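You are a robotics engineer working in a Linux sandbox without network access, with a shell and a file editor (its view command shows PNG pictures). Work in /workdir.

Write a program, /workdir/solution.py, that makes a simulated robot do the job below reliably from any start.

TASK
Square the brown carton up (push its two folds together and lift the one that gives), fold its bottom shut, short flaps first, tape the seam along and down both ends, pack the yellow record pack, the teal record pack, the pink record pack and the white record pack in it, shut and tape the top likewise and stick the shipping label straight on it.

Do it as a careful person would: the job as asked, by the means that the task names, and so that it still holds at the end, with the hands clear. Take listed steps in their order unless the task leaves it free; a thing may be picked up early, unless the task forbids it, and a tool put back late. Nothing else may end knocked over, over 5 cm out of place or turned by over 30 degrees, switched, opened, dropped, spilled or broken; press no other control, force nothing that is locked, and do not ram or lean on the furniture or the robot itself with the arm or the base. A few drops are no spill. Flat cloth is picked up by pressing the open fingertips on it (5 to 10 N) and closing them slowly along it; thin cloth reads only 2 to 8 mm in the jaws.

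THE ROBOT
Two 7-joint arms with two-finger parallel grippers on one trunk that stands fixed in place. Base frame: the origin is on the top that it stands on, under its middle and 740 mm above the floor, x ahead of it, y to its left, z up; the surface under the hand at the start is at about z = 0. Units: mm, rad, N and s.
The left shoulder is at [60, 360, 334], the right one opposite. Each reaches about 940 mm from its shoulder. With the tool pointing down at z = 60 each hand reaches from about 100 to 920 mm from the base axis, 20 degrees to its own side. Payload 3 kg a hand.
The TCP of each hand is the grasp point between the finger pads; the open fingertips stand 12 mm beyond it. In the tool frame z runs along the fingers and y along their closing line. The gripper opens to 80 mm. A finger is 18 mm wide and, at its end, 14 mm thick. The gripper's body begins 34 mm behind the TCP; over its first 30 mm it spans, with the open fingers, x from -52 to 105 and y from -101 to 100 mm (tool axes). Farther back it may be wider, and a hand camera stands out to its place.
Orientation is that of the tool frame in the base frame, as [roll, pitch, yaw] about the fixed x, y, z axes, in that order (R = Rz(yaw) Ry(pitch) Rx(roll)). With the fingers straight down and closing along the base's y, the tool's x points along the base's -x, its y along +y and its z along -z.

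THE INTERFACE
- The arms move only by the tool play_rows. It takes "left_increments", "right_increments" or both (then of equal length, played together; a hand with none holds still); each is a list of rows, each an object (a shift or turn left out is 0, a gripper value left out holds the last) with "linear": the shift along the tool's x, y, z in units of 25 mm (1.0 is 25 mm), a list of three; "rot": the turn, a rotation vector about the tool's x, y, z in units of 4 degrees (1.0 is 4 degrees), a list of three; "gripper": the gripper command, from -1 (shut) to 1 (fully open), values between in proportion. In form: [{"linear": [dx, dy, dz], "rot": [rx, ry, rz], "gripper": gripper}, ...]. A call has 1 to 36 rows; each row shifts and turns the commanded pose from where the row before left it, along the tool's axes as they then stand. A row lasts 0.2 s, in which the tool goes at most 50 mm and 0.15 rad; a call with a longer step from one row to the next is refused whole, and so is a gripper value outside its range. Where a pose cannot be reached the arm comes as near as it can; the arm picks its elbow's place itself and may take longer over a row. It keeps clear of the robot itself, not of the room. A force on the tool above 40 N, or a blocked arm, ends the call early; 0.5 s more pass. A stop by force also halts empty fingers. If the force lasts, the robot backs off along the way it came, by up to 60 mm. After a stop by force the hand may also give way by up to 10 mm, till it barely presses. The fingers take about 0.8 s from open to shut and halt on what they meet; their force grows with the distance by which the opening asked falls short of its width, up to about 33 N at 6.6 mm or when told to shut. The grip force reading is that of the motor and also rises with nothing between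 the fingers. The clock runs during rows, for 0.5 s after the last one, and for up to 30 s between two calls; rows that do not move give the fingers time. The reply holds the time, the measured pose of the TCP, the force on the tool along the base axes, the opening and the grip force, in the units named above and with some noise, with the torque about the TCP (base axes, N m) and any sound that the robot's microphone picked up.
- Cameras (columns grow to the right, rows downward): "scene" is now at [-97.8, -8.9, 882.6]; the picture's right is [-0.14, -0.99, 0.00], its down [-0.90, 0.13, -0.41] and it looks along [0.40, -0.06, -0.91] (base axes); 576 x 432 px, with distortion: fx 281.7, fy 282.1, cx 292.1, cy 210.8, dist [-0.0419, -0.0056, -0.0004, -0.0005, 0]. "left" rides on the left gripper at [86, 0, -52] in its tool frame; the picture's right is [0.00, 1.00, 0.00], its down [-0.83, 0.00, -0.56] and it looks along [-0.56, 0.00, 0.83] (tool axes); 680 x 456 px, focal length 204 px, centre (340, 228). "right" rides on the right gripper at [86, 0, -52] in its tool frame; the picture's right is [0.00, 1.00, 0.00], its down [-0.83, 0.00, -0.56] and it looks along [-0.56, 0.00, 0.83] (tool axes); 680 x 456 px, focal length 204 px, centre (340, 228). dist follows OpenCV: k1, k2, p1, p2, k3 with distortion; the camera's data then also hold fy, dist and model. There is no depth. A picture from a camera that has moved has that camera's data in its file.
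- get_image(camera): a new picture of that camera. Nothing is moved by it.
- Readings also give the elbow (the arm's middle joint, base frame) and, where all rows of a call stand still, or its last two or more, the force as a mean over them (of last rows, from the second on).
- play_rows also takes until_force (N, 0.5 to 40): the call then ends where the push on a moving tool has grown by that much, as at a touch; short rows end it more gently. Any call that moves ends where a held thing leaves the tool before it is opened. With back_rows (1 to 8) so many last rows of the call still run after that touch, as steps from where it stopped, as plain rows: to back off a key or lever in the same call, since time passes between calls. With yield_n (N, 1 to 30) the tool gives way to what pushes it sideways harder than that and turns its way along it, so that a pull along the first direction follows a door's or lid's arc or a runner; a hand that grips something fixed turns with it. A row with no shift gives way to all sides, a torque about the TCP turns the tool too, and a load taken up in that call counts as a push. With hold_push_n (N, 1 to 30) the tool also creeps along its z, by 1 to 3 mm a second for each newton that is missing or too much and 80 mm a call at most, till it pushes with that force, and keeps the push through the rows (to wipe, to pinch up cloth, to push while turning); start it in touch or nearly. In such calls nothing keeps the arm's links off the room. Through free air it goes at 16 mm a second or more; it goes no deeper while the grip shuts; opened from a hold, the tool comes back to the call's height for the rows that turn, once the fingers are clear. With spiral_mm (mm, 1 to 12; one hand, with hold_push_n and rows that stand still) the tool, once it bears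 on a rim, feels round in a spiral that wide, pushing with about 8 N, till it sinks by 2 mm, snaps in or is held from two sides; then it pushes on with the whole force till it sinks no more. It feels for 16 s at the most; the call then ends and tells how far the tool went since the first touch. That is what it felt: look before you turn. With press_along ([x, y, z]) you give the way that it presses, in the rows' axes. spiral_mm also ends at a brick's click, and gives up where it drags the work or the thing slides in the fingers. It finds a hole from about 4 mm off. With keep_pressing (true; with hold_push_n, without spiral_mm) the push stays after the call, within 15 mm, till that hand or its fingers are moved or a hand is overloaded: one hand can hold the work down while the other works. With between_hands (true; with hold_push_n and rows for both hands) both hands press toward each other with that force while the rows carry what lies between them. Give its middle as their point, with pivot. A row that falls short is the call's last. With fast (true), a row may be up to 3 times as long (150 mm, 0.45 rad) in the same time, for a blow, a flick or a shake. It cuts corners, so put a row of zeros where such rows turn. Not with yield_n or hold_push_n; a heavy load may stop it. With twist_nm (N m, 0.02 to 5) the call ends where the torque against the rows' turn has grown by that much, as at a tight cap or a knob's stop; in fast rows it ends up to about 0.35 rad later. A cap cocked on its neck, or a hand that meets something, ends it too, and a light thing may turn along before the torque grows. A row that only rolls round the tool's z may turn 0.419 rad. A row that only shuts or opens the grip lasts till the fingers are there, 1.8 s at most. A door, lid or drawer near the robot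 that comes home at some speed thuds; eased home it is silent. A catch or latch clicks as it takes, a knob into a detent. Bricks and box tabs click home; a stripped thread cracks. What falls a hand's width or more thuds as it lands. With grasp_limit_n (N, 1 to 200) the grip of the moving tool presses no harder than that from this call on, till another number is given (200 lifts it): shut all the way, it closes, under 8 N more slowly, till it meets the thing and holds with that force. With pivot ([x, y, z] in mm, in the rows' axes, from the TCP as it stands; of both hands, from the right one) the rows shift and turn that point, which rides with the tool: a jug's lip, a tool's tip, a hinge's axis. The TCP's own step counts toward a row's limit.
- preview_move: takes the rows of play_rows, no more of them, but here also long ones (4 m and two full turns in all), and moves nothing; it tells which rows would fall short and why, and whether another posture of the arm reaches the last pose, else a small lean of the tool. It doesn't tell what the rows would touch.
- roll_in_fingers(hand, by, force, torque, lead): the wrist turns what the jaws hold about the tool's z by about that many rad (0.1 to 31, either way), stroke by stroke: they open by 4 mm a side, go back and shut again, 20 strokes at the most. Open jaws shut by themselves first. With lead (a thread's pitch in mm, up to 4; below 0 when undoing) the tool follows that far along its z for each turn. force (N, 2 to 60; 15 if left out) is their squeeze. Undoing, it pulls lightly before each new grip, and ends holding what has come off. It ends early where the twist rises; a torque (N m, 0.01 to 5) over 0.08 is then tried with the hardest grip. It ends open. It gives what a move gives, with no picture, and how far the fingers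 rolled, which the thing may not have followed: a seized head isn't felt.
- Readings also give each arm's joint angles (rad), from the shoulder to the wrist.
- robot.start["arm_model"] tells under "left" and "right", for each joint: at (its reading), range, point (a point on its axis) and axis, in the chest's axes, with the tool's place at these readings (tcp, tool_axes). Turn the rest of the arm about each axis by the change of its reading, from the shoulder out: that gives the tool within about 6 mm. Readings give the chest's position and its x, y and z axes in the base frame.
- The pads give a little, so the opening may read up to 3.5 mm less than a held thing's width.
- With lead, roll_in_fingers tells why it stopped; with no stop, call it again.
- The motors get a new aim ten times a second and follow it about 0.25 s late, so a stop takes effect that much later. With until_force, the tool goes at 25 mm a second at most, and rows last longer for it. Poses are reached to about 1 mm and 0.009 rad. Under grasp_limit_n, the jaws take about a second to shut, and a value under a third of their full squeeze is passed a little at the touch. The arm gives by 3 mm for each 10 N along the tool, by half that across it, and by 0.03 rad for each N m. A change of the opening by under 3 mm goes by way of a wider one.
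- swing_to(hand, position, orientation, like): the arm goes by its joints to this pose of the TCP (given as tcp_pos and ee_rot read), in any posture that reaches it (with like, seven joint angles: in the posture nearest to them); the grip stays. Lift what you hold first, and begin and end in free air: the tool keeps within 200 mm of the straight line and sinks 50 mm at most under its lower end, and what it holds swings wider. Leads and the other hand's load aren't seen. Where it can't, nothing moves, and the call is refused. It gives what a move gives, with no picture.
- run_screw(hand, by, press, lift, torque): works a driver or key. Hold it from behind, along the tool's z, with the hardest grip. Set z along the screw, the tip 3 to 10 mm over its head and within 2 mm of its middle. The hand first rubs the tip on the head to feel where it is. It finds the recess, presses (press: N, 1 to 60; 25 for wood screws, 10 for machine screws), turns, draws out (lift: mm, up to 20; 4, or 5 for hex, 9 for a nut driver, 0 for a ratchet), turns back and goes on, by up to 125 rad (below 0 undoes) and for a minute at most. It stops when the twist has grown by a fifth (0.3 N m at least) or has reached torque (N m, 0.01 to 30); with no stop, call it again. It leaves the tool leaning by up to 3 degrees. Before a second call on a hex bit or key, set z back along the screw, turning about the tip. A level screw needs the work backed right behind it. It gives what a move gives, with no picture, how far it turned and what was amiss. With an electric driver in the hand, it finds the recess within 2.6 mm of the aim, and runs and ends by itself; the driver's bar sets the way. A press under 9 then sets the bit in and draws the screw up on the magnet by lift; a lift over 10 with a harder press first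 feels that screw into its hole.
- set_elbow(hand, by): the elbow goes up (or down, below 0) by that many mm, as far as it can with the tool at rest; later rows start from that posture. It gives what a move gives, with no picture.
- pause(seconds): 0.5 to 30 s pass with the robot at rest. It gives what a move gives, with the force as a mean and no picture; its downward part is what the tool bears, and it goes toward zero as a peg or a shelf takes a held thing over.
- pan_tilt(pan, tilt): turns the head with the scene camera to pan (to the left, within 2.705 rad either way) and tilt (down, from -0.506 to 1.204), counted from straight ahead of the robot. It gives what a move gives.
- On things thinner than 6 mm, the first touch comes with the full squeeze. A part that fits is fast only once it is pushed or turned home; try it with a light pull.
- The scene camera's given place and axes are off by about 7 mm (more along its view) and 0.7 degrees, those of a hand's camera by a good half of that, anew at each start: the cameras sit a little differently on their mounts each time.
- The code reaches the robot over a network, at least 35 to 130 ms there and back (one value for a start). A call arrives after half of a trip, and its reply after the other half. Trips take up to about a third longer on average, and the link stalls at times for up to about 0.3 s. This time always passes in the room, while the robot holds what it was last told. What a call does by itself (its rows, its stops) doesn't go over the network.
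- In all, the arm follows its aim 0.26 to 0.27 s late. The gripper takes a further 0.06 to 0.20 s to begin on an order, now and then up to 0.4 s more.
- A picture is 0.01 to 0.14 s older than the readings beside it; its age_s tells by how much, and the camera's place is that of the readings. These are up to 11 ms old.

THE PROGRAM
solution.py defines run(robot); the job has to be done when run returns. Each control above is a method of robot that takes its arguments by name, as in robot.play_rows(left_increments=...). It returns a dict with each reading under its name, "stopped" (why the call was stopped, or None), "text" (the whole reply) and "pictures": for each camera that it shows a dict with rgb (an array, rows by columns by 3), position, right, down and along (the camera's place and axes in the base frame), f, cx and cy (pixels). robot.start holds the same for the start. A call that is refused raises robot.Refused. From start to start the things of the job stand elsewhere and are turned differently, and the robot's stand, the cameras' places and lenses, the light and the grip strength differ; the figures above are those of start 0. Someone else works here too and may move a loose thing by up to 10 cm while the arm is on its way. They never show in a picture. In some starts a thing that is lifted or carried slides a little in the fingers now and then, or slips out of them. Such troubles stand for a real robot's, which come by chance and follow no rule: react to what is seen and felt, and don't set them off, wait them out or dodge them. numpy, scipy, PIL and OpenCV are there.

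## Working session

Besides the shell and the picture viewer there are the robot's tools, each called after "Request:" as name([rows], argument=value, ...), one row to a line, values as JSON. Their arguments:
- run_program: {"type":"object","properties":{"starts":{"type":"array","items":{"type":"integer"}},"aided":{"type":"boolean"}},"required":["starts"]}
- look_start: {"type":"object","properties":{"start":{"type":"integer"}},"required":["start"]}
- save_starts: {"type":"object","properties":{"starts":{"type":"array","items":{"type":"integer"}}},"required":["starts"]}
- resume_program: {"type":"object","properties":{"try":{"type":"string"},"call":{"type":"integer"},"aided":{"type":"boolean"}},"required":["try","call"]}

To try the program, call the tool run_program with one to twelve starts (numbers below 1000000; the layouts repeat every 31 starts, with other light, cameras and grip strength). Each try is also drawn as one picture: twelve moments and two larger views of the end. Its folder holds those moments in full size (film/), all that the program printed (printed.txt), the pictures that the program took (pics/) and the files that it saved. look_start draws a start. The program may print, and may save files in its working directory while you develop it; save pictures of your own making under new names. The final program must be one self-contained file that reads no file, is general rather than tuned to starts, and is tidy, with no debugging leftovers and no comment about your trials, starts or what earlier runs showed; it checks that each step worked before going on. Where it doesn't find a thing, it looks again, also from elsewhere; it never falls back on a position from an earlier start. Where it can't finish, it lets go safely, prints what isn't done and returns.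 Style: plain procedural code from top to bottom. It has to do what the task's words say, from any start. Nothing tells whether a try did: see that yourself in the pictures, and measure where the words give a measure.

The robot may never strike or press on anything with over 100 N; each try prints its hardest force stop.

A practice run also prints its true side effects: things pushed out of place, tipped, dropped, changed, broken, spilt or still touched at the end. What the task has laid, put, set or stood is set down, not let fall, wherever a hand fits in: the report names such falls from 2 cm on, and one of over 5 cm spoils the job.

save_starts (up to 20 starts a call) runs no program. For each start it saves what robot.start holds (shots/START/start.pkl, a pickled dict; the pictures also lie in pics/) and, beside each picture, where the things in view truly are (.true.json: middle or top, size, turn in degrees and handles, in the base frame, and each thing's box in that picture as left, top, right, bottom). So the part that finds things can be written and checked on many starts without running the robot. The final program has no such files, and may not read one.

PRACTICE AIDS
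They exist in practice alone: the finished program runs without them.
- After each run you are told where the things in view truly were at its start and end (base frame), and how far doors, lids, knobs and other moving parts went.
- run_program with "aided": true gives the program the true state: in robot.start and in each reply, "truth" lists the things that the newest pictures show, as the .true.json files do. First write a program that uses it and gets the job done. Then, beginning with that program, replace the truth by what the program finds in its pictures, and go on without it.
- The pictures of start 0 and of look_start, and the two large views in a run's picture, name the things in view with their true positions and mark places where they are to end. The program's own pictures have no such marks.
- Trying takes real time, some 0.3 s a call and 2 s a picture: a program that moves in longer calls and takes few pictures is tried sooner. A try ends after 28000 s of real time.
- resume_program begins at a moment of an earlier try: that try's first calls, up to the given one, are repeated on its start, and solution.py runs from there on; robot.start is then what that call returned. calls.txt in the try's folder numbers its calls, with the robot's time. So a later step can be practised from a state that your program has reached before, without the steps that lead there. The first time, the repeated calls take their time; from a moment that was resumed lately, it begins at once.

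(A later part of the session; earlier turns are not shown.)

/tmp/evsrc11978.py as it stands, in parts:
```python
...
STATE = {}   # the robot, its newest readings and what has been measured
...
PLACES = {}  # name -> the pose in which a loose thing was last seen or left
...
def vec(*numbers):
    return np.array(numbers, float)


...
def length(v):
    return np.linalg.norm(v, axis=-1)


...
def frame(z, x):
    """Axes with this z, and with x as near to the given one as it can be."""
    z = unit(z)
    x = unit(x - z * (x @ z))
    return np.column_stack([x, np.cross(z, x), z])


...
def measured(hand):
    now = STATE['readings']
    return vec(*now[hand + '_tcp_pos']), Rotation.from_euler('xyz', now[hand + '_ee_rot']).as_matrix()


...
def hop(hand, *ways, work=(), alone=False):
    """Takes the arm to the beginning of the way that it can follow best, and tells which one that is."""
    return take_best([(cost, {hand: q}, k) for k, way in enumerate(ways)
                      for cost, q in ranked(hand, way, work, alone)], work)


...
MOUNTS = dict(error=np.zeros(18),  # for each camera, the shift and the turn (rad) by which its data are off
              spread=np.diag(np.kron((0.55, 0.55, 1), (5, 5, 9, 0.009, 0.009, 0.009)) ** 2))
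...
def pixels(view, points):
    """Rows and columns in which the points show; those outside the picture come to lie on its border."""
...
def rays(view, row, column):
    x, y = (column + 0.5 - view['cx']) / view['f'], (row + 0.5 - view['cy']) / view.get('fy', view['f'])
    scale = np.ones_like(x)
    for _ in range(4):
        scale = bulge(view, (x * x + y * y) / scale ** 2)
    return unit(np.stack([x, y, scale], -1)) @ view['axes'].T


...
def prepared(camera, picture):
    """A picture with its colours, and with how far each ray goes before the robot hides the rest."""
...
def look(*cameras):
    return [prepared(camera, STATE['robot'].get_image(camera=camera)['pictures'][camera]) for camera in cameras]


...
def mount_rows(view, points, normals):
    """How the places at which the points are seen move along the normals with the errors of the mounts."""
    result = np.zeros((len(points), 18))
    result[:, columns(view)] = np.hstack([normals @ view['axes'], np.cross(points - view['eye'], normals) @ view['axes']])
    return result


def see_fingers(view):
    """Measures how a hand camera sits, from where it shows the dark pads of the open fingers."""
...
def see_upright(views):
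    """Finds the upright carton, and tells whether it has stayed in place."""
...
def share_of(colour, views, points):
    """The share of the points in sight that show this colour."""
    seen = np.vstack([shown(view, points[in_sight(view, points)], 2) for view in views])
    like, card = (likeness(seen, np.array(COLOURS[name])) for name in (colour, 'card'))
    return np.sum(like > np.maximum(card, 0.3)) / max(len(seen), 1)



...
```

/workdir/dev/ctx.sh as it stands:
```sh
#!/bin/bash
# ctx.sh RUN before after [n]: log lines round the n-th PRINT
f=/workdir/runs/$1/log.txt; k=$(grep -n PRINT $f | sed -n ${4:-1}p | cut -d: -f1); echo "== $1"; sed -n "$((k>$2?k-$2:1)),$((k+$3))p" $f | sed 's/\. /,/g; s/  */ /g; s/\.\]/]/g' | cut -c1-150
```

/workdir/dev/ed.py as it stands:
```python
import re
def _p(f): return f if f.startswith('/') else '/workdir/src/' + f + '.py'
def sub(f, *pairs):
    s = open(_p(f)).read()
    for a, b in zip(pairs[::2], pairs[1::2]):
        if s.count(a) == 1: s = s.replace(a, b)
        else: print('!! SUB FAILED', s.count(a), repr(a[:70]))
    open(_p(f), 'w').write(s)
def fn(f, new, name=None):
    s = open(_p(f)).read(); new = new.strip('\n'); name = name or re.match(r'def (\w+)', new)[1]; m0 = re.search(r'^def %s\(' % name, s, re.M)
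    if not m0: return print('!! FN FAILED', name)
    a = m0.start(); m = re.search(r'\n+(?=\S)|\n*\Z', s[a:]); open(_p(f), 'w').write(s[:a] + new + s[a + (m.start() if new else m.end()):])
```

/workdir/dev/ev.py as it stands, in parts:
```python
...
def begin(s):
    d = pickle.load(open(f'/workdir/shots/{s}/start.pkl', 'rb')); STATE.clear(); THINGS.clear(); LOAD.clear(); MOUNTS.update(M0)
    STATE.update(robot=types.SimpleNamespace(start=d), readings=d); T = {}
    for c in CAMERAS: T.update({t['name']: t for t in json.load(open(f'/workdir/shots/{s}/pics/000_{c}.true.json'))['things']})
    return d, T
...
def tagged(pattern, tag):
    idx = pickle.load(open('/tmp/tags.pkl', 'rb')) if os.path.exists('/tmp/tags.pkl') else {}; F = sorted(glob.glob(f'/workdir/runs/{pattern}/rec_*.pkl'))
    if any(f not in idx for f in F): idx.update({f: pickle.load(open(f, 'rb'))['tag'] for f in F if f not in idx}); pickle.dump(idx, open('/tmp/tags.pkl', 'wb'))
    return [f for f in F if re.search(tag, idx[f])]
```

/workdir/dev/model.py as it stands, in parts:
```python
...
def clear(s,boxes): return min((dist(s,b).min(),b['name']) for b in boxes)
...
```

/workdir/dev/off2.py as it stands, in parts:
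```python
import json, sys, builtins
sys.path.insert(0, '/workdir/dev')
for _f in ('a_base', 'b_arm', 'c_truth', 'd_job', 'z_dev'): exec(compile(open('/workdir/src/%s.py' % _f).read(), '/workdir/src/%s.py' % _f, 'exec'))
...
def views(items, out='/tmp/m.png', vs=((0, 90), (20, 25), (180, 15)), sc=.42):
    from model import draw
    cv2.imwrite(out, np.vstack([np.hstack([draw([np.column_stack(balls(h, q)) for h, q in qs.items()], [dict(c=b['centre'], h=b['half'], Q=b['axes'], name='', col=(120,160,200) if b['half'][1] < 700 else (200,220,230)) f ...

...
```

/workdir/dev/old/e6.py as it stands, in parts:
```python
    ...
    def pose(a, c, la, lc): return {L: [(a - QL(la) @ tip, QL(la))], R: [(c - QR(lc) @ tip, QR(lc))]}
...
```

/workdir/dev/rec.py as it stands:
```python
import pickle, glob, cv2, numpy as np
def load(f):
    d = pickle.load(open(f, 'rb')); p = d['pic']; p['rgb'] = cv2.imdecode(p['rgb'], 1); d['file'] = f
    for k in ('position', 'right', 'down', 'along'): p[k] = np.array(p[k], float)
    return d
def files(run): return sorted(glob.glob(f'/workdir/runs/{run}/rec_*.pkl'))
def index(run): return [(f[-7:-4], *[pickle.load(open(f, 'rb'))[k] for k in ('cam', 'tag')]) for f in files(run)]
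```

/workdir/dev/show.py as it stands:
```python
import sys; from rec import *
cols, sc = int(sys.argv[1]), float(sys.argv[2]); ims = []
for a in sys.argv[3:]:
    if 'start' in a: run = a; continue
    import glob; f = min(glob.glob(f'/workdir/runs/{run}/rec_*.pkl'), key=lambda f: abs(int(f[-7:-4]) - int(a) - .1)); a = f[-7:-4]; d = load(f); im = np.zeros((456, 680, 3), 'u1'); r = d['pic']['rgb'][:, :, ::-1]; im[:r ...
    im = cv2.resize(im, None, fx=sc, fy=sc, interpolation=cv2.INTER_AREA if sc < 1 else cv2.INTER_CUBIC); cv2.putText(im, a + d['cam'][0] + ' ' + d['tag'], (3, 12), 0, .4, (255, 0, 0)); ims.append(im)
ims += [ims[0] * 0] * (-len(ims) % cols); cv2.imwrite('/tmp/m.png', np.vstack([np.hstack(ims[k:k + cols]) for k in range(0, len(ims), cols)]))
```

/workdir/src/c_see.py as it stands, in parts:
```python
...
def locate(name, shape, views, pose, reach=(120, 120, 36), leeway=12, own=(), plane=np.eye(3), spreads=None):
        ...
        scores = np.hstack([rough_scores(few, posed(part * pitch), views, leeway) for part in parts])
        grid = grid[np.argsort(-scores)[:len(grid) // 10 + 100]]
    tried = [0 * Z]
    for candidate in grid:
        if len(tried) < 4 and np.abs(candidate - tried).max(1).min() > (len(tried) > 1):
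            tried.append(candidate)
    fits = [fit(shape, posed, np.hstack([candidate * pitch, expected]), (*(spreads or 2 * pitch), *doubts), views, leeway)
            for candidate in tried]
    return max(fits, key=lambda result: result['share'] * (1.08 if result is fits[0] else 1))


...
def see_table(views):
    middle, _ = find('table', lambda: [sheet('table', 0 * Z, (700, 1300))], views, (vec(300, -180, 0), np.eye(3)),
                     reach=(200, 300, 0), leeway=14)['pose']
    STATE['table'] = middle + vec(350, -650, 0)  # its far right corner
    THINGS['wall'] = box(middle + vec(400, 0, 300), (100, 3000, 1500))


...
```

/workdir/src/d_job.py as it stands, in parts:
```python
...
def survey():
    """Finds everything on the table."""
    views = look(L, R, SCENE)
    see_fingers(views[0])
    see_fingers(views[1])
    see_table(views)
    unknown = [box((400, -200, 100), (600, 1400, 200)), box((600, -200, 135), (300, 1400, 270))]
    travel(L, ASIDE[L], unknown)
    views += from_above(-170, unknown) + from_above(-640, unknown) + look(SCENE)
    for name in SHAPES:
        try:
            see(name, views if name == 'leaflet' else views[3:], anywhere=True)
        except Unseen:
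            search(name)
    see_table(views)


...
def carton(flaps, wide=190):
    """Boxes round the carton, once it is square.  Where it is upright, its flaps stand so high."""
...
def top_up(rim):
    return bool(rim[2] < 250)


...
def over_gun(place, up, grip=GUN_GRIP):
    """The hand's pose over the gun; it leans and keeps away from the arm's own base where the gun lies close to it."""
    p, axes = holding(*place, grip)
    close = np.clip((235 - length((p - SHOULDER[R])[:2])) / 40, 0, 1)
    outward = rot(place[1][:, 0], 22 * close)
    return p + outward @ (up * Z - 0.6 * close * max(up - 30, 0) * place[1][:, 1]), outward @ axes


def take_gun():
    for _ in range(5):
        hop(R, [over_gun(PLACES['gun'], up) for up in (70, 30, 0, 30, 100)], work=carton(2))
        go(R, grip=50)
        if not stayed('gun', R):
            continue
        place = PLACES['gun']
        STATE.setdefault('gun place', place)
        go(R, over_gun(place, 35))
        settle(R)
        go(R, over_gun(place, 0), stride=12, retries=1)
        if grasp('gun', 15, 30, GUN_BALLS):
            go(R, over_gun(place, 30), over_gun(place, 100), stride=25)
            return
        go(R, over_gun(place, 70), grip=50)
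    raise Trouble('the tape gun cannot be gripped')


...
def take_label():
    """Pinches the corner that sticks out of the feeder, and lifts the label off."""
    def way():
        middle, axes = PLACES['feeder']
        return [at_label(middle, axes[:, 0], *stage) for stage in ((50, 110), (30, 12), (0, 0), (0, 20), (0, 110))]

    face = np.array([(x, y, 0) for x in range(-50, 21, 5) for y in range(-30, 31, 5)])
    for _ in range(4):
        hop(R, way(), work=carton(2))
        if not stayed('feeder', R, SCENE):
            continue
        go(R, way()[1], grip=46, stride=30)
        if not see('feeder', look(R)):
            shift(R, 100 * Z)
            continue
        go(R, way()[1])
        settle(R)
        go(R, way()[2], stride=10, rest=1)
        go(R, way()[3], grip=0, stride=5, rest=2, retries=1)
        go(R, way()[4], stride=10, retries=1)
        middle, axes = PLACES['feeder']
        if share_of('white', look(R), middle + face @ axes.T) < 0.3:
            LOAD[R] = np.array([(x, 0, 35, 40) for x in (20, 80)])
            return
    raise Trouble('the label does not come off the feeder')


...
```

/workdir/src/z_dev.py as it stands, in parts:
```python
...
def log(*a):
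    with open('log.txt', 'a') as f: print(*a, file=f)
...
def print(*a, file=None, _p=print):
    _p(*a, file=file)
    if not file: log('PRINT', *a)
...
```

```bash
cd /workdir/dev; cat > /tmp/e.py <<'E'
import sys; sys.path.insert(0,'/workdir/dev')
from ed import *
sub('d_job','''        hop(R, [over_gun(PLACES['gun'], up) for up in (70, 30, 0, 30, 100)], work=carton(2))''',
'''        hop(R, *([over_gun(PLACES['gun'], up) for up in (top, 30, 0, 30, 100)] for top in (70, 55)), work=carton(2))''',
'''for x in range(-50, 21, 5) for y''','''for x in range(-50, 11, 5) for y''',
'''share_of('white', look(R), middle + face @ axes.T) < 0.3''','''share_of('slate', look(R), middle + face @ axes.T) > 0.5''')
sub('c_see','''(vec(300, -180, 0), np.eye(3)),
                     reach''','''(vec(300, -180, 0), np.eye(3)),
                     0.08, reach''')
E
python3 /tmp/e.py; for s in 78 62 66 64 73 80 85 87; do echo $s $(grep "see#.* label\|PRINT" ../runs/067_start$s/log.txt | sed 's/\. /,/g; s/  */ /g; s/label//' | cut -c1-60); done; grep -h "see#.* table" ../runs/067*/log.txt | grep -o "sh[0-9]*" | tr '\n' ' '
```

```text
78 see#451 [356, 52.] -92 sh44 [ 0, 2,-1, 3, 0, 6.] see#470 [356, 52.] -91 sh47 [ 2, 3,-1, 0,-0, 0.] see#489 [296, 6.] -131 sh5 [ 52,-48,-43, -0, -0, -0.] PRINT Trouble in wiping it down: the is not seen see#501 [359, 59.] -89 sh49 [ 1, 3,-0, 0,-0, 0.] see#520 [361, 66.] -87 sh47 [ 1, 3,-1, 0,-0, 0.]
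62 see#463 [359, 55.] -93 sh43 [ 2, 5,-1, 7, 0,11.] see#480 [360, 54.] -93 sh44 [ 4, 4,-1, 0,-0, 0.] see#499 [295, 88.] -129 sh4 [ 50, 31,-39, 0, -0, 0.] PRINT Trouble in wiping it down: the is not seen see#512 [363, 61.] -90 sh49 [ 4, 4,-1, 0,-0, 0.] see#531 [367, 73.] -87 sh48 [ 4, 4,-1, 0,-0, 0.]
66 see#457 [362, 56.] -95 sh49 [-0, 5,-0, 5, 0, 8.] see#476 [363, 55.] -93 sh48 [ 1, 4, 1, 0,-0, 0.] see#495 [365, 59.] -92 sh51 [0,3,1,0,0,0.]
64 see#459 [356, 50.] -95 sh37 [ 1, 0,-2, 5, 0, 8.] see#477 [357, 51.] -95 sh43 [ 2, 1,-2, 0,-0, 0.] see#496 [360, 56.] -93 sh41 [ 2, 1,-2, 0,-0, 0.]
73 see#452 [355, 53.] -93 sh46 [ 0, 2,-2, 5, 0, 8.] see#472 [356, 52.] -93 sh50 [ 1, 2,-1, 0,-0, 0.] see#491 [359, 61.] -90 sh48 [ 1, 2,-1, 0,-0, 0.]
80 see#452 [357, 52.] -95 sh45 [ 0, 2,-1, 5, 0, 8.] see#470 [358, 51.] -94 sh49 [ 2, 1, 1, 0,-0, 0.] see#489 [362, 59.] -91 sh46 [ 3, 2, 0, 0,-0, 0.]
85 see#455 [358, 52.] -92 sh45 [ 0, 4,-1, 5,-0, 8.] see#473 [358, 51.] -92 sh50 [ 2, 2,-1, 0,-0, 0.] see#492 [361, 59.] -89 sh50 [ 2, 3,-0, 0,-0, 0.]
87 see#459 [358, 51.] -94 sh50 [-0, 1,-1, 3, 1, 5.] see#478 [357, 51.] -94 sh52 [ 0, 2,-0, 0,-0, 0.] see#497 [361, 58.] -91 sh55 [ 0, 1,-0, 0,-0, 0.]
sh23 sh30 sh21 sh28 sh24 sh33 sh22 sh31 sh24 sh31 sh17 sh23 sh29 sh23 sh33 sh24 sh30 sh22 sh34 sh26 sh35 sh24 sh28 sh26 sh35 
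```

```bash
cd /workdir/dev; ./ctx.sh 067_start78 23 0 | cut -c1-110; grep "see#\(48[0-9]\|49[0-9]\|5..\) carton" ../runs/067_start62/log.txt;  python3 show.py 3 0.7 067_start78 488 489 067_start62 499
```

```text
== 067_start78
#463 1008 lay_label l(340,72,313) F(1,0,0) w0 
#468 1021 wipe_label l(341,72,313) F(0,0,0) w0 
 see#470 carton [307, 50] -90 sh32 [-1, 0,-0,-0,90,90,90]
 see#470 label [356, 52] -91 sh47 [ 2, 3,-1, 0,-0, 0]
#471 1026 wipe_label/stroke l(330,5,228) F(0,0,0) w0 
#472 1028 wipe_label/stroke/feel l(331,6,225) F(0,0,0) w0 touch 
#473 1029 wipe_label/stroke/slide l(331,6,225) F(0,1,5) w0 
#474 1033 wipe_label/stroke/slide l(331,96,225) F(0,-3,5) w0 
#475 1036 wipe_label/stroke l(349,6,228) F(0,1,0) w0 
#476 1038 wipe_label/stroke/feel l(348,6,225) F(-1,0,1) w0 touch 
#477 1039 wipe_label/stroke/slide l(348,6,225) F(0,1,5) w0 
#478 1042 wipe_label/stroke/slide l(350,96,225) F(0,-4,5) w0 
#479 1045 wipe_label/stroke l(366,6,226) F(0,0,0) w0 
#480 1047 wipe_label/stroke/feel l(366,6,225) F(1,-2,0) w0 touch 
#481 1048 wipe_label/stroke/slide l(366,6,225) F(0,1,5) w0 
#482 1052 wipe_label/stroke/slide l(368,96,225) F(1,-3,5) w0 
#483 1054 wipe_label/stroke l(383,5,227) F(0,0,-1) w0 
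#484 1056 wipe_label/stroke/feel l(383,4,225) F(0,0,0) w0 touch 
#485 1057 wipe_label/stroke/slide l(384,4,225) F(0,2,5) w0 
#486 1061 wipe_label/stroke/slide l(386,96,225) F(1,-3,6) w0 
#487 1062 wipe_label l(342,77,314) F(0,0,0) w0 
 see#489 carton [196, 52] -89 sh32 [-111, 2, 2, 0, 90, 90, 90]
 see#489 label [296, 6] -131 sh5 [ 52,-48,-43, -0, -0, -0]
PRINT Trouble in wiping it down: the label is not seen
    see#480 carton [309.  52.] -92 sh32 [-1.  1. -1. -0. 90. 90. 90.]
    see#499 carton [198.  57.] -90 sh34 [-111.    5.    3.    0.   90.   90.   91.]
    see#506 carton [313.  56.] -89 sh29 [115.  -0.   0.  -0.  90.  90.  90.]
    see#512 carton [312.  57.] -89 sh32 [-1.  0. -0. -0. 90. 90. 89.]
    see#531 carton [316.  65.] -86 sh33 [ 4.  8.  4. -0. 90. 90. 90.]
```

View /tmp/m.png

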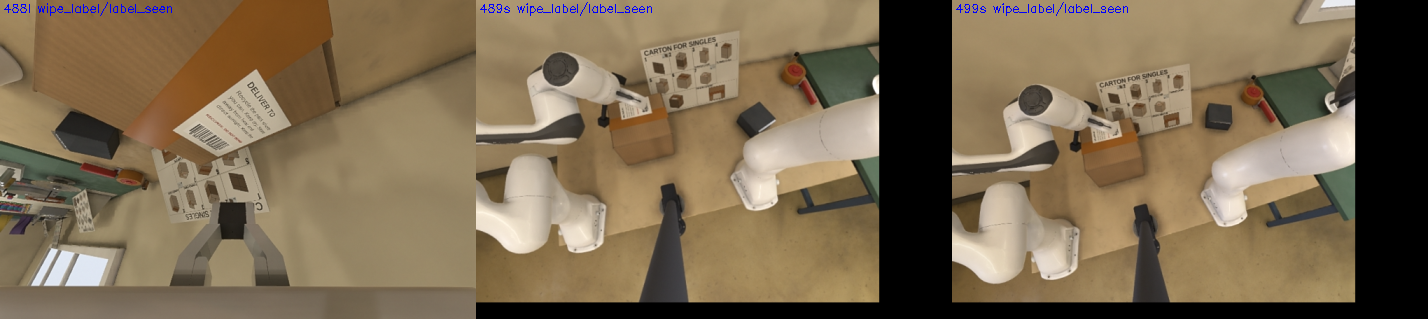

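```bash
cd /workdir/dev; cat > jumps.py <<'E'
import sys,re,glob
for f in sorted(glob.glob('/workdir/runs/%s/log.txt'%sys.argv[1])):
    out=[]
    for l in open(f):
        m=re.match(r'\s+see#(\d+) (\w+) \[.*?\] \S+ sh(\d+) \[(.*)\]',l)
        if m and int(m[1])>14:
            v=list(map(float,m[4].split()))
            if max(map(abs,v[:2]))>14 or abs(v[2])>5.5 or int(m[3])<20: out.append('#%s %s sh%s %s'%(m[1],m[2],m[3],[int(x) for x in v[:3]]))
    if out: print(f.split('/')[-2],'; '.join(out[:8]))
E
python3 jumps.py '067*'; cat rp.py
```

```text
067_start62 #98 carton sh39 [-35, -40, 0]; #499 carton sh34 [-111, 5, 3]; #499 label sh4 [50, 31, -39]; #506 carton sh29 [115, 0, 0]
067_start64 #92 carton sh38 [-76, -61, -10]; #106 carton sh40 [-22, 7, -6]
067_start66 #94 carton sh38 [-27, -10, 4]
067_start69 #97 carton sh35 [-28, -10, -1]; #154 carton sh8 [-74, 16, 4]; #162 carton sh19 [-36, -36, 1]; #169 carton sh8 [0, 0, 0]; #177 carton sh19 [0, 0, 0]; #184 carton sh8 [0, 0, 0]
067_start73 #94 carton sh39 [-34, -11, 2]
067_start74 #19 leaflet sh39 [209, -81, -1]; #23 leaflet sh42 [195, -85, -1]; #26 leaflet sh43 [200, -85, -2]; #29 leaflet sh42 [192, -87, -1]; #33 leaflet sh47 [204, -85, -2]; #33 gun sh53 [-100, -459, -3]; #33 carton sh26 [-83, 8, -2]; #33 yellow sh33 [-218, 351, -2]
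067_start75 #94 carton sh37 [-15, -8, 1]; #423 feeder sh35 [115, -245, -15]; #429 feeder sh14 [-6, 6, -1]; #438 feeder sh32 [-8, -64, -29]; #441 feeder sh26 [7, 65, 29]; #444 feeder sh30 [115, -243, -16]; #447 feeder sh26 [108, -310, -44]; #450 feeder sh30 [108, -310, -45]
067_start78 #94 carton sh37 [-46, -1, -2]; #489 carton sh32 [-111, 2, 2]; #489 label sh5 [52, -48, -43]; #496 carton sh31 [115, 2, 1]
067_start80 #93 carton sh37 [-32, -10, -2]
067_start82 #94 carton sh38 [-55, -45, -8]; #181 carton sh30 [10, 5, -6]; #218 carton sh34 [-10, 3, -6]
067_start85 #94 carton sh40 [-37, -3, -1]
067_start87 #95 carton sh38 [-41, 4, -4]; #182 carton sh27 [6, 1, -7]
"""rp.py [-k kinds] [-m move] [-d N,N] runs: replay the recorded looks"""
from ev import *
import argparse
ap = argparse.ArgumentParser(); ap.add_argument('-k', default=''); ap.add_argument('-m', type=float, default=0); ap.add_argument('-d', default=''); ap.add_argument('-t', type=float, default=4); ap.add_argument('runs', nargs='+'); A = ap.parse_args()
LAST = {}; _locate = locate
def locate(name, shape, views, pose, **o):
    t0 = time.time(); b = _locate(name, shape, views, pose, **o); LAST.update(b, shape=shape, t=time.time() - t0); return b
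import ev; ev.locate = locate
rng = np.random.default_rng(1); S = {}; ims = []
def off(p, Q):
    if not A.m: return p, Q
    return p + rot(Z, rng.uniform(0, 360)) @ X * A.m * rng.uniform(.4, 1), rot(Z, rng.uniform(-.2, .2) * A.m) @ Q
for run in A.runs:
    V, T = survey_views(run); PLACES.clear()
    for n in PACKS: PLACES[n] = tpose(T[n + ' record pack'], 92)
    PLACES.update(leaflet=tpose(T['leaflet']), gun=tpose(T['red tape gun'], 29), feeder=tpose(T['shipping label'], 75, -90))
    see('leaflet', V); see_table(V); see('feeder', V); see('gun', V); fixed = {k: THINGS[k] for k in ('leaflet', 'wall')}
    groups = []
    for f in rec.files(run)[3:]:
        r = rec.load(f); r['n'] = int(f[-7:-4])
        if groups and groups[-1][-1]['n'] == r['n'] - 1 and groups[-1][-1]['tag'] == r['tag']: groups[-1].append(r)
        else: groups.append([r])
    for g in groups:
        r = g[0]; tag = r['tag']; K = g[-1]['known']; now = {}; [now.update(x['truth']) for x in g]; cams = ''.join(x['cam'][0] for x in g)
        STATE.update({k: v for k, v in r['state'].items() if isinstance(k, str)}, readings=r['r']); THINGS.clear(); THINGS.update(r['things'], **fixed)
        top = 'rim' in STATE and top_up(STATE['rim'][0]); kind = re.sub(r'\.(yellow|teal|pink|white)', '', tag) + ':' + cams + ('^' if top else '')
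        if not tag or not re.search(A.k, kind) or (A.d and A.d != 'bad' and str(r['n']) not in A.d.split(',')): continue
        W = [prepared(x['cam'], x['pic']) for x in g]; ev.look = lambda *c: W; name = (re.findall('yellow|teal|pink|white', tag) or [''])[0]; note = ''; per = 360
        try:
            if 'take_pack' in tag:
                true = tpose(K[name + ' record pack'], 92); per = 180; PLACES[name] = off(THINGS[name]['centre'], THINGS[name]['axes']); see(name, W)
            elif 'held' in tag:
                true = None
                grip = GUN_GRIP if 'gun' in tag else (vec(0, 0, 80), frame(-Z, X)) if 'park' in tag else moved(PACK_GRIP, -92 * Z * (PACK_GRIP[0][2] > 100))
                got = see_held(name or 'gun', grip)
            elif 'take_gun' in tag: true = tpose(K['red tape gun'], 29); PLACES['gun'] = off(THINGS['gun']['centre'], THINGS['gun']['axes']); see('gun', W)
            elif 'take_label' in tag: true = tpose(K['shipping label'], 75, -90); PLACES['feeder'] = off(*true); see('feeder', W)
            elif tag == 'drag' or tag == 'square' and 'lying' not in r['state']:
                t = K['brown carton inside']; Q = rot(Z, t['yaw']); true = vec(*t['top'][:2], 0) + Q @ vec(90, 96.5, 0), Q
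                PLACES['carton'] = off(STATE['flat'][0] + 195 * STATE['flat'][1], frame(Z, STATE['flat'][1])); see('carton', W)
            elif tag in ('square', 'stand_up/carry'):
                t = K['brown carton']; Q = rot(Z, t['yaw']); th = 180 - K['brown carton back wall']['now']; true = vec(*t['centre'][:2], 0) + 90 * cos(th) * Q[:, 0], Q; kind += 'lying'; note = 90 - th
                STATE['lying'] = off(*STATE['lying']); see_lying(W)
            elif tag in ('stick_label.lay', 'stick_label.wipe'): rim, u = STATE['rim']; true = tpose(K['shipping label'], 0, -90); per = 180; note = see_label(W, rim + 47 * np.cross(u, Z) + 3 * Z, -u, 'lay' in tag); print('   label', note)
            else:
                o, c = (-69, 25) if top else (0, 47); t = true_upright(now, STATE['rim'][0][2]) or STATE['rim']; true = t[0], frame(Z, t[1]); note = K['brown carton back wall']['now'] - 90
                fl = {'shut': (0, o, o), 'shut.over': (51, o, o), 'shut.brace': (86, o, c), 'shut.again': (87, c, c), 'shut.press': (90, c, 90), 'splay': (0, 0, 0)}.get(tag, (0, -69, -69) if 'stow' in tag else (90, 90, 90))
                STATE['rim'] = off(*STATE['rim']); STATE['flaps'] = fl; see_upright(W); rim, u = STATE['rim']; far = np.cross(Z, u)
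                if kind.startswith('tape:s'): print('   seam', [share_of('orange', W, np.array([rim + a * u + (b + o) * far + 2 * Z for a in range(-100, 101, 10) for b in (-8, 8)])).round(2) for o in (0, 55)])
                if kind.startswith('turn_over'): print('   ends', [share_of('orange', [w], np.array([rim + 109 * s * u + (b + o) * far - a * Z for a in range(5, 45, 5) for b in (-8, 8)])).round(2) for w, s in zip(W, (-1, 1)) for o in (0, -55)])
                if kind.startswith('stow:r'): print('   in', name, [share_of(n, W, np.array([rim + a * u + (b + s) * far - 18 * Z for a in range(-80, 81, 10) for b in range(-30, 31, 5)])).round(2) for n, (s, _) in zip(PACKS, SLOTS)])
        except Unseen: note = 'UNSEEN'
        e = vec(*(LAST['pose'][0] - true[0])[:2], wrapped(azimuth(LAST['pose'][1][:, 0]) - azimuth(true[1][:, 0]), per)) if true else vec(*(got[0] - grip[0])[::2], np.degrees(Rotation.from_matrix(got[1] @ grip[1].T).as_rotvec()[1]))
        S.setdefault(kind, []).append([*e, 100 * LAST['share'], LAST['score'], LAST['t']])
        bad = np.abs(e * (1, 1, 1.5)).max() > A.t or note == 'UNSEEN'
        if bad or A.d not in ('', 'bad'):
            print(run[4:], r['n'], kind, name, e, 'sh %.2f sc %.0f' % (LAST['share'], LAST['score']), LAST['own'], note)
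            if A.d: ims += [draw(v, LAST['shape'](*LAST['own']), LAST['pose']) for v in W if not mount(v, LAST['mounts']['error'])]
for k, a in S.items(): a = np.array(a); print('%-36s n%-3d mean %s sd %s share %.0f..%.0f score>%.0f %.1fs' % (k, len(a), a[:, :3].mean(0), a[:, :3].std(0), a[:, 3].min(), a[:, 3].max(), a[:, 4].min(), a[:, 5].mean()))
if ims: montage(ims[:12], 3 if len(ims) < 10 else 4, .75)
```

```bash
cd /workdir/dev; cat > uv.py <<'E'
"""uv.py PATTERN REGEX: replay see_upright, true share against best false share"""
from ev import *
import ev
FITS=[]; _fit=fit
def fit(*a):
    r=_fit(*a); FITS.append(r); return r
ev.fit=fit
F=tagged(sys.argv[1],sys.argv[2]); G=[]
for f in F:
    if G and int(G[-1][-1][-7:-4])==int(f[-7:-4])-1: G[-1].append(f)
    else: G.append([f])
S={}
for g in G:
    if 'start69' in g[0]: continue
    rs,W=zip(*map(restore_rec,g)); tag=rs[0]['tag']; FITS.clear()
    if 'rim' not in STATE: continue
    kind=re.sub(r'\.(yellow|teal|pink|white)','',tag)+':'+''.join(r['cam'][0] for r in rs)+'^'*top_up(STATE['rim'][0])
    STATE.setdefault('taped',kind.startswith('tape:rs') or 'label' in kind or 'turn_over' in kind)
    rim=STATE['rim'][0]
    with suppress(Unseen): see_upright(list(W))
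    near=[r['share'] for r in FITS if length(r['pose'][0]-rim)<25]; far=[r['share'] for r in FITS if length(r['pose'][0]-rim)>=25]
    if near: S.setdefault(kind,[]).append((max(near),max(far+[0])/max(near)))
for k,a in S.items(): a=np.array(a); print('%-28s n%d share %.2f..%.2f false/true %s'%(k,len(a),a[:,0].min(),a[:,0].max(),np.sort(a[:,1])[-3:].round(2).tolist()))
E
export OMP_NUM_THREADS=1; time (python3 uv.py '067*' '^(shut|splay)' > /tmp/a.txt & python3 uv.py '067*' '^(tape$|turn_over|lay_label|wipe|stow.[a-z]*$|check_pack)'; wait; cat /tmp/a.txt)
```

```text
tape:lrs                     n13 share 0.25..0.39 false/true [0.0, 0.0, 0.0]
tape:rs                      n9 share 0.29..0.43 false/true [0.0, 0.0, 0.54]
turn_over/carry:lrs          n9 share 0.33..0.38 false/true [0.0, 0.0, 0.0]
stow:s^                      n36 share 0.25..0.36 false/true [0.38, 0.39, 0.61]
check_pack:rs^               n36 share 0.27..0.37 false/true [0.0, 0.0, 0.0]
tape:lrs^                    n9 share 0.29..0.37 false/true [0.0, 0.0, 0.0]
tape:rs^                     n9 share 0.33..0.40 false/true [0.0, 0.0, 0.0]
lay_label:lrs^               n16 share 0.25..0.38 false/true [0.0, 0.0, 0.44]
wipe_label/label_seen:ls^    n20 share 0.30..0.42 false/true [1.04, 1.08, 1.08]
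shut:lrs                     n15 share 0.14..0.46 false/true [0.43, 0.43, 0.47]
shut.over:lrs                n11 share 0.34..0.45 false/true [0.0, 0.0, 0.0]
shut.brace:lrs               n11 share 0.28..0.43 false/true [0.42, 0.46, 0.54]
shut.again:lrs               n13 share 0.19..0.40 false/true [0.0, 0.0, 0.3]
shut.press:lrs               n13 share 0.21..0.38 false/true [0.32, 0.33, 0.36]
splay:lrs^                   n9 share 0.31..0.38 false/true [0.0, 0.0, 0.0]
shut:lrs^                    n9 share 0.31..0.36 false/true [0.0, 0.0, 0.0]
shut.over:lrs^               n9 share 0.33..0.38 false/true [0.0, 0.0, 0.0]
shut.brace:lrs^              n9 share 0.37..0.42 false/true [0.0, 0.0, 0.0]
shut.again:lrs^              n9 share 0.30..0.36 false/true [0.37, 0.37, 0.41]
shut.press:lrs^              n9 share 0.34..0.41 false/true [0.3, 0.32, 0.34]
real	3m17.569s
user	5m36.842s
sys	0m3.206s
```

```bash
cd /workdir/dev; cat > shares.py <<'E'
import sys,re,glob,collections
for f in sorted(glob.glob('/workdir/runs/%s/log.txt'%sys.argv[1])):
    S=collections.OrderedDict()
    for l in open(f):
        if 'PRINT' in l and 'finding' not in l: break
        m=re.match(r'\s+see#(\d+) (\w+) \[.*?\] \S+ sh(\d+) \[(.*)\]',l)
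        if m: S.setdefault(m[2][:3]+str(len(m[4].split())).replace('3',''),[]).append(int(m[3]))
    print(f.split('/')[-2][4:],' '.join('%s %d/%d'%(k,v[0],min(v)) for k,v in S.items()))
E
python3 shares.py '067*'; python3 show.py 3 0.7 067_start74 192 193 194; grep "see#" ../runs/067_start74/log.txt | sed -n 2,10p
```

```text
start62 tab 23/23 lea 57/57 gun 56/46 car 34/26 yel 47/47 tea 51/51 pin 50/46 fee 60/43 whi 33/26 car4 38/31 car7 39/28 lab6 43/4
start64 tab 21/21 lea 54/54 gun 52/42 car 31/29 yel 47/43 tea 54/53 pin 47/47 fee 53/45 whi 41/26 car4 32/32 car7 45/32 lab6 37/37
start66 tab 24/24 lea 54/54 gun 59/31 car 31/27 yel 36/32 tea 40/38 pin 47/43 fee 58/45 whi 41/20 car4 31/31 car7 44/30 lab6 49/48
start69 tab 22/22 lea 52/52 gun 56/56 car 34/30 yel 35/35 tea 41/41 pin 46/46 fee 60/60 whi 39/20 car4 34/34 car7 8/8
start73 tab 24/24 lea 56/56 gun 57/36 car 29/27 yel 43/35 tea 46/36 pin 45/37 fee 57/43 whi 37/24 car4 33/33 car7 45/34 lab6 46/46
start74 tab 17/17 lea 39/39 gun 53/32 car 26/19 yel 33/33 tea 40/40 pin 42/42 fee 46/46 whi 32/26 car4 25/23 car7 30/18
start75 tab 23/23 lea 54/54 gun 56/43 car 29/28 yel 44/42 tea 35/35 pin 41/41 fee 54/14 whi 33/26 car4 33/31 car7 42/25
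start78 tab 24/24 lea 53/53 gun 55/44 car 31/24 yel 48/45 tea 44/44 pin 47/47 fee 51/40 whi 39/26 car4 37/37 car7 39/24 lab6 44/5
start80 tab 22/22 lea 56/56 gun 50/39 car 35/25 yel 44/44 tea 43/43 pin 49/41 fee 60/44 whi 41/23 car4 36/34 car7 44/31 lab6 45/45
start82 tab 26/26 lea 56/56 gun 48/48 car 34/28 yel 41/41 tea 43/32 pin 41/41 fee 57/57 whi 36/24 car4 32/32 car7 43/30
start85 tab 24/24 lea 52/52 gun 58/43 car 30/28 yel 41/36 tea 41/30 pin 52/44 fee 53/45 whi 35/22 car4 39/29 car7 41/27 lab6 45/45
start87 tab 26/26 lea 56/56 gun 56/36 car 31/26 yel 42/39 tea 40/40 pin 51/45 fee 57/44 whi 31/24 car4 41/39 car7 43/27 lab6 50/50
    see#12 table [ 306. -178.] -1 sh23 [ 6.  2. -1.]
    see#19 leaflet [ 509. -261.] -91 sh39 [209. -81.  -1.]
    see#23 leaflet [ 495. -265.] -91 sh42 [195. -85.  -1.]
    see#26 leaflet [ 500. -265.] -92 sh43 [200. -85.  -2.]
    see#29 leaflet [ 492. -267.] -91 sh42 [192. -87.  -1.]
    see#33 leaflet [ 504. -265.] -92 sh47 [204. -85.  -2.]
    see#33 gun [ 200. -639.] -3 sh53 [-100. -459.   -3.]
    see#33 carton [ 217. -172.] -92 sh26 [-83.   8.  -2.]
    see#33 yellow [ 82. 171.] -92 sh33 [-218.  351.   -2.]
```

View /tmp/m.png

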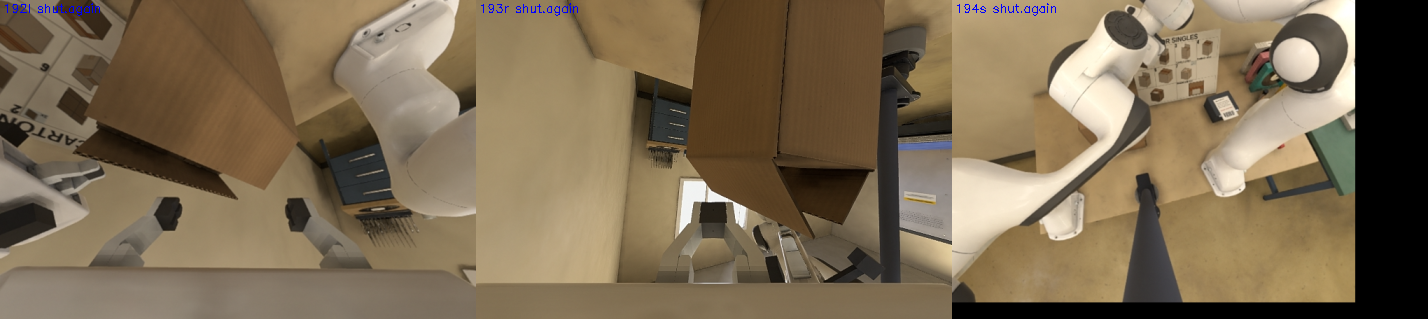

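Request:
save_starts(starts=[74,100,101,102,103,104,105,106,107,108,109,110,111,112,113,114,115,116,117,118])

```text
shots/74: start.pkl, pics/000_scene.true.json, pics/000_right.true.json, pics/000_left.true.json
shots/100: start.pkl, pics/000_scene.true.json, pics/000_right.true.json, pics/000_left.true.json
shots/101: start.pkl, pics/000_scene.true.json, pics/000_right.true.json, pics/000_left.true.json
shots/102: start.pkl, pics/000_scene.true.json, pics/000_right.true.json, pics/000_left.true.json
shots/103: start.pkl, pics/000_scene.true.json, pics/000_right.true.json, pics/000_left.true.json
shots/104: start.pkl, pics/000_scene.true.json, pics/000_right.true.json, pics/000_left.true.json
shots/105: start.pkl, pics/000_scene.true.json, pics/000_right.true.json, pics/000_left.true.json
shots/106: start.pkl, pics/000_scene.true.json, pics/000_right.true.json, pics/000_left.true.json
shots/107: start.pkl, pics/000_scene.true.json, pics/000_right.true.json, pics/000_left.true.json
shots/108: start.pkl, pics/000_scene.true.json, pics/000_right.true.json, pics/000_left.true.json
shots/109: start.pkl, pics/000_scene.true.json, pics/000_right.true.json, pics/000_left.true.json
shots/110: start.pkl, pics/000_scene.true.json, pics/000_right.true.json, pics/000_left.true.json
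shots/111: start.pkl, pics/000_scene.true.json, pics/000_right.true.json, pics/000_left.true.json
shots/112: start.pkl, pics/000_scene.true.json, pics/000_right.true.json, pics/000_left.true.json
shots/113: start.pkl, pics/000_scene.true.json, pics/000_right.true.json, pics/000_left.true.json
shots/114: start.pkl, pics/000_scene.true.json, pics/000_right.true.json, pics/000_left.true.json
shots/115: start.pkl, pics/000_scene.true.json, pics/000_right.true.json, pics/000_left.true.json
shots/116: start.pkl, pics/000_scene.true.json, pics/000_right.true.json, pics/000_left.true.json
shots/117: start.pkl, pics/000_scene.true.json, pics/000_right.true.json, pics/000_left.true.json
shots/118: start.pkl, pics/000_scene.true.json, pics/000_right.true.json, pics/000_left.true.json
```

```bash
cd /workdir/dev; cat > /tmp/t5.py <<'E'
import sys; sys.path.insert(0,"/workdir/dev")
from ev import *
k=np.tile((1,1,1,57,57,57),3)
for run in ('067_start74','067_start66','067_start75'):
    last=None
    F=rec.files(run)
    for f in (F[:22]+F[22::25] if '74' in run else F[3:4]+F[-1:]):
        r=pickle.load(open(f,'rb')); e=r['mounts']['error']*k
        if last is None or np.abs(e-last).max()>.05: print(run[-2:],f[-7:-4],e)
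        last=e
E
python3 /tmp/t5.py; cat sv.py
```

```text
74 001 [0. 0. 0. 0. 0. 0. 0. 0. 0. 0. 0. 0. 0. 0. 0. 0. 0. 0.]
74 010 [-0.3  2.1  0.7 -0.  -0.7 -1.5  1.1  0.4 -1.4 -0.  -0.  -0.1  0.   0.   0.   0.   0.   0. ]
74 016 [-0.3  2.6  0.2 -0.  -0.8 -1.9  1.7  0.9 -6.3 -0.   0.2  0.8  0.   0.   0.   0.   0.   0. ]
74 036 [-0.3  2.6  0.2 -0.  -0.8 -1.9  0.2  0.8 -4.1 -0.5  0.6 -0.1 -0.2  4.  -9.3 -0.6 -0.1  0.1]
74 159 [-0.3  2.6  0.2 -0.  -0.8 -1.9  0.2  0.8 -3.7 -0.4  0.5 -0.1 -1.   3.2 -8.3 -0.7 -0.   0.1]
74 258 [-0.2  2.5  0.2 -0.1 -0.8 -1.8  0.2  0.6 -2.9 -0.5  0.5 -0.2  0.6  2.  -6.  -0.7 -0.   0.1]
66 007 [ 0.5  4.6  0.7 -0.1  0.  -0.   0.6  0.2  1.4  0.  -0.1 -0.3  0.   0.   0.   0.   0.   0. ]
66 513 [ 1.   4.4  0.5 -0.2  0.   0.   1.5  0.6  1.5  0.1 -0.2 -0.5 -4.9 -1.8  1.2  0.2  0.6  0.3]
75 007 [ 1.1 -1.  -8.1  0.   0.1  0.1 -0.6 -3.6 -0.8  0.1 -0.1 -0.1  0.   0.   0.   0.   0.   0. ]
75 542 [ 1.8 -1.5 -8.4 -0.2  0.   0.3  0.3 -3.5 -1.1  0.2 -0.3  0.  -2.1  4.1 -3.8 -0.   0.4  0.1]
from ev import *
import ev
LAST = {}; _locate = locate; _rough = rough_scores; BAN = []
def locate(name, shape, views, pose, **o): b = _locate(name, shape, views, pose, **o); LAST.update(b); return b
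def rough(edges, poses, views, leeway): return _rough(edges, poses, views, leeway) * (length(poses[0] - BAN[0]) > 110 if BAN else 1)
ev.locate = locate; ev.rough_scores = rough
for run in sys.argv[1:]:
    V, T = survey_views(run); PLACES.clear(); t0 = time.time(); t = T['brown carton inside']; Q = rot(Z, t['yaw'])
    true = dict(leaflet=moved(tpose(T['leaflet']), -21.4 * X), gun=tpose(T['red tape gun'], 29), feeder=tpose(T['shipping label'], 75, -90), carton=(vec(*t['top'][:2], 0) + Q @ vec(90, 96.5, 0), Q), **{n: tpose(T[n + ' record pack'], 92) for n in PACKS}); out = []
    for n in SHAPES:
        W = V[:3] if n == 'leaflet' else V[3:]
        BAN[:] = [true[n][0]]; h, y, tu, le = LIES[n]; le = 12 if h else 17; false = dict(share=0, pose=true[n]) if n not in ('white', 'feeder') else locate(n, lambda: SHAPES[n], W, (vec(300, -180 + 900 * (n in ('carton', 'leaflet')) * 0, h), rot(Z, y)), reach=(320, 620, tu), leeway=le); BAN.clear()
        try: see(n, W, True)
        except Unseen: out.append('UNSEEN')
        e = length(LAST['pose'][0] - true[n][0]); out.append('%s e%.0f/%.0f s%.0f f%.0f' % (n[:2], e, abs(wrapped(azimuth(LAST['pose'][1][:, 0]) - azimuth(true[n][1][:, 0]), 180)), 100 * LAST['share'], 100 * false['share'] * (length(false['pose'][0] - true[n][0]) > 20)))
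        if n in ('white', 'feeder'): out[-1] += '@%d,%d' % tuple(false['pose'][0][:2])
        if n == 'leaflet': see_table(V[:3]); out.append('%d,%d s%.0f' % (*STATE['table'][:2], 100 * LAST['share']))
    see_table(V); print(run[9:], ' | '.join(out), STATE['table'][:2].round(), '%.0fs' % ((time.time() - t0) / 2), flush=True)
```

```bash
cd /workdir/dev; cat > fv.py <<'E'
from ev import *
import ev
k=np.tile((1,1,1,57,57,57),3); tiles=[]; E=[]
_cc=cv2.connectedComponentsWithStats; M=[]
def cc(d): r=_cc(d); M.append(r[1]==r[1][50,45]); return r
cv2.connectedComponentsWithStats=cc
for s in [74]+list(range(100,119))+list(range(31)):
    d,T=begin(s)
    for i,c in enumerate((L,R)):
        v=prepared(c,d['pictures'][c]); p,Q=measured(c); M.clear(); at=[pixels(v,p+Q@vec(0,sd*45.4,2.5)) for sd in (1,-1)]; see_fingers(v)
        e=(MOUNTS['error']*k)[6*i:6*i+6]; E.append(e)
        if abs(e[5])>.6 or abs(e[2])>11 or s in (74,100): 
            print(s,c,e,[m.sum() for m in M])
            for (r,cl),m in zip(at,M):
                t=cv2.resize(np.uint8(255*(v['rgb'][r-50:r+50,cl-45:cl+45,::-1]/255)**.6),None,fx=1.5,fy=1.5); cv2.putText(t,'%d%s'%(s,c[0]),(2,12),0,.4,(255,0,0))
                tiles.append(np.vstack([t,cv2.resize(np.uint8(m[...,None].repeat(3,2))*255,None,fx=1.5,fy=1.5)]))
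print(np.mean(E,0),np.std(E,0))
tiles=tiles[:20]; tiles+=[tiles[0]*0]*(-len(tiles)%10); cv2.imwrite('/tmp/m.png',np.vstack([np.hstack(tiles[k:k+10]) for k in range(0,len(tiles),10)]))
E
python3 fv.py
```

```text
74 left [-0.2  2.2  0.8 -0.  -0.7 -1.5] [2806, 1415]
74 right [ 1.1  0.5 -1.5 -0.  -0.  -0.1] [1699, 1659]
100 left [-1.9  3.   4.2 -0.  -0.1 -0. ] [1911, 1908]
100 right [ 1.1  2.1  4.  -0.   0.  -0. ] [1863, 1844]
114 right [ 0.4  0.9  0.2  0.  -0.5 -1.3] [2394, 1390]
18 left [ 4.4 -1.7 11.4  0.1  0.1 -0.1] [2308, 2430]
21 right [ 1.3  0.1 12.2  0.  -0.  -0.1] [2273, 2385]
[-0.2 -0.2  0.2  0.  -0.  -0. ] [2.1 2.1 4.3 0.  0.1 0.2]
```

View /tmp/m.png

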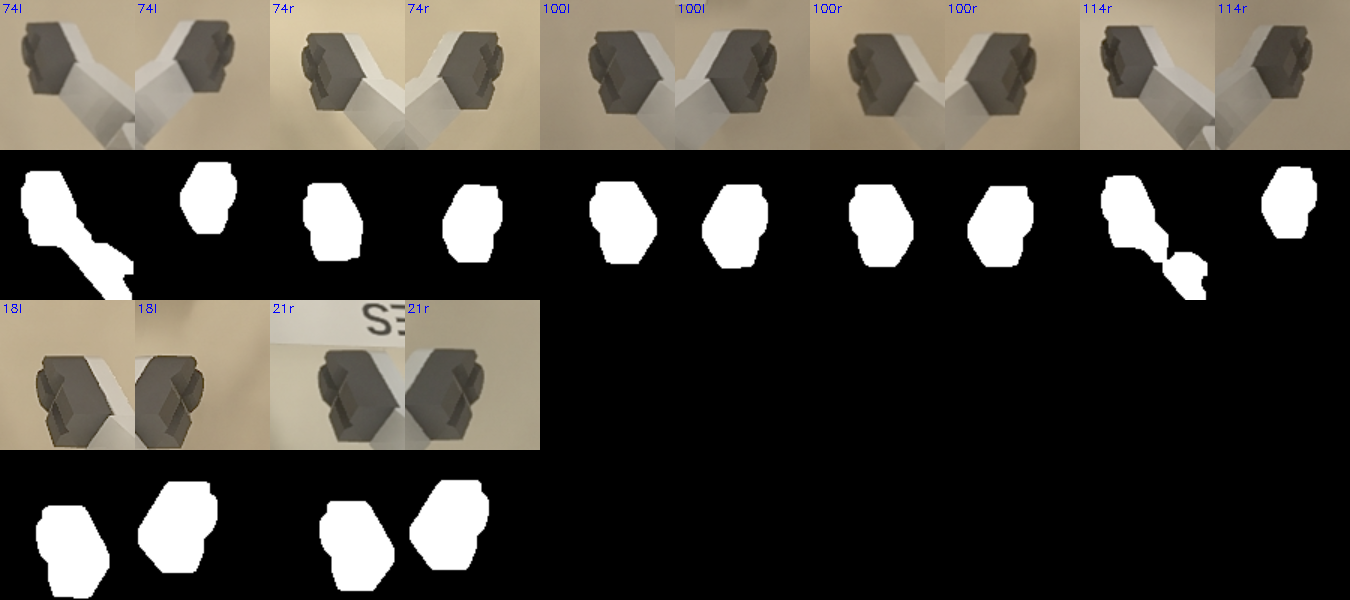

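```bash
cd /workdir/dev; cat > /tmp/e.py <<'E'
import sys; sys.path.insert(0,'/workdir/dev')
from ed import *
fn('c_see','''
def dark_patch(view, point):
    """The ray to the middle of the dark patch that shows near the point, and the patch's size."""
    top, left = np.subtract(pixels(view, point), 65)
    _, seen, _, blurred, _ = view['colours'][:, top:top + 130, left:left + 130].sum(-1)
    row, column = np.add(np.unravel_index(blurred[45:85, 45:85].argmin(), (40, 40)), 45)
    dark = cv2.morphologyEx(np.uint8(seen < blurred[row, column] + 0.75), cv2.MORPH_OPEN, np.ones((9, 9)))
    _, patches, stats, centres = cv2.connectedComponentsWithStats(dark)
    return rays(view, *centres[patches[row, column], ::-1] + (top, left)), stats[patches[row, column], -1]


def see_fingers(view):
    """Measures how a hand camera sits, if it shows the dark pads of the open fingers clearly."""
    p, axes = measured(view['camera'])
    pads = [p + axes @ vec(0, side * 45.4, 2.5) for side in (1, -1)]
    directions, sizes = zip(*(dark_patch(view, pad) for pad in pads))
    if max(sizes) > min(1.2 * min(sizes), 3200):
        return
    for pad, ray in zip(pads, directions):
        normals = frame(ray, axes[:, 1]).T[:2]
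        slopes, spread = mount_rows(view, np.array([pad, pad]), normals), MOUNTS['spread']
        gain = spread @ slopes.T @ np.linalg.inv(slopes @ spread @ slopes.T + 0.2 * np.eye(2))
        MOUNTS['error'] = MOUNTS['error'] + gain @ (normals @ (pad - view['eye']) - slopes @ MOUNTS['error'])
        MOUNTS['spread'] = spread - gain @ slopes @ spread
''','see_fingers')
sub('d_job','''    see_fingers(views[0])
    see_fingers(views[1])
''','''    if not MOUNTS['error'].any():
        see_fingers(views[0])
        see_fingers(views[1])
''')
sub('c_see','''    return max(fits, key=lambda result: result['share'] * (1.08 if result is fits[0] else 1))''',
'''    return max(fits, key=lambda result: result['share'] * (1.08 if result is fits[0] else 1)
               * (1.2 if length(result['pose'][0] - pose[0]) < 25 else 1))''')
sub('/workdir/dev/fv.py',"M.append(r[1]==r[1][50,45])","M.append(r[1]>0)","[r-50:r+50,cl-45:cl+45,::-1]","[r-65:r+65,cl-65:cl+65,::-1]","if abs(e[5])>.6 or abs(e[2])>11 or s in (74,100): ","if abs(e[5])>.45 or abs(e[2])>11 or s in (74,100,114) or not e.any(): ")
E
python3 /tmp/e.py; sed -i 's/fx=1.5,fy=1.5/fx=1,fy=1/g' fv.py; python3 fv.py
```

```text
74 left [ 2.9  2.8 -7.4 -0.1  0.  -0.2] [2155, 1576]
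74 right [ 1.1  0.5 -1.9 -0.  -0.  -0.1] [1740, 1613]
100 left [-1.9  3.   4.2 -0.  -0.1 -0. ] [2093, 2044]
100 right [ 1.1  2.1  4.  -0.   0.  -0. ] [2156, 1999]
114 left [-3.5 -3.2  1.8  0.1 -0.1 -0. ] [1736, 1794]
114 right [ 3.1  1.4 -7.  -0.   0.  -0.1] [1956, 1428]
18 left [ 4.4 -1.7 11.4  0.1  0.1 -0.1] [2223, 2432]
21 right [ 1.3  0.1 12.2  0.  -0.  -0.1] [2280, 2367]
28 left [ 5.3  1.5 13.3  0.   0.1 -0.1] [2284, 2651]
[-0.1 -0.1  0.   0.   0.   0. ] [2.2 2.1 4.6 0.  0.  0.1]
```

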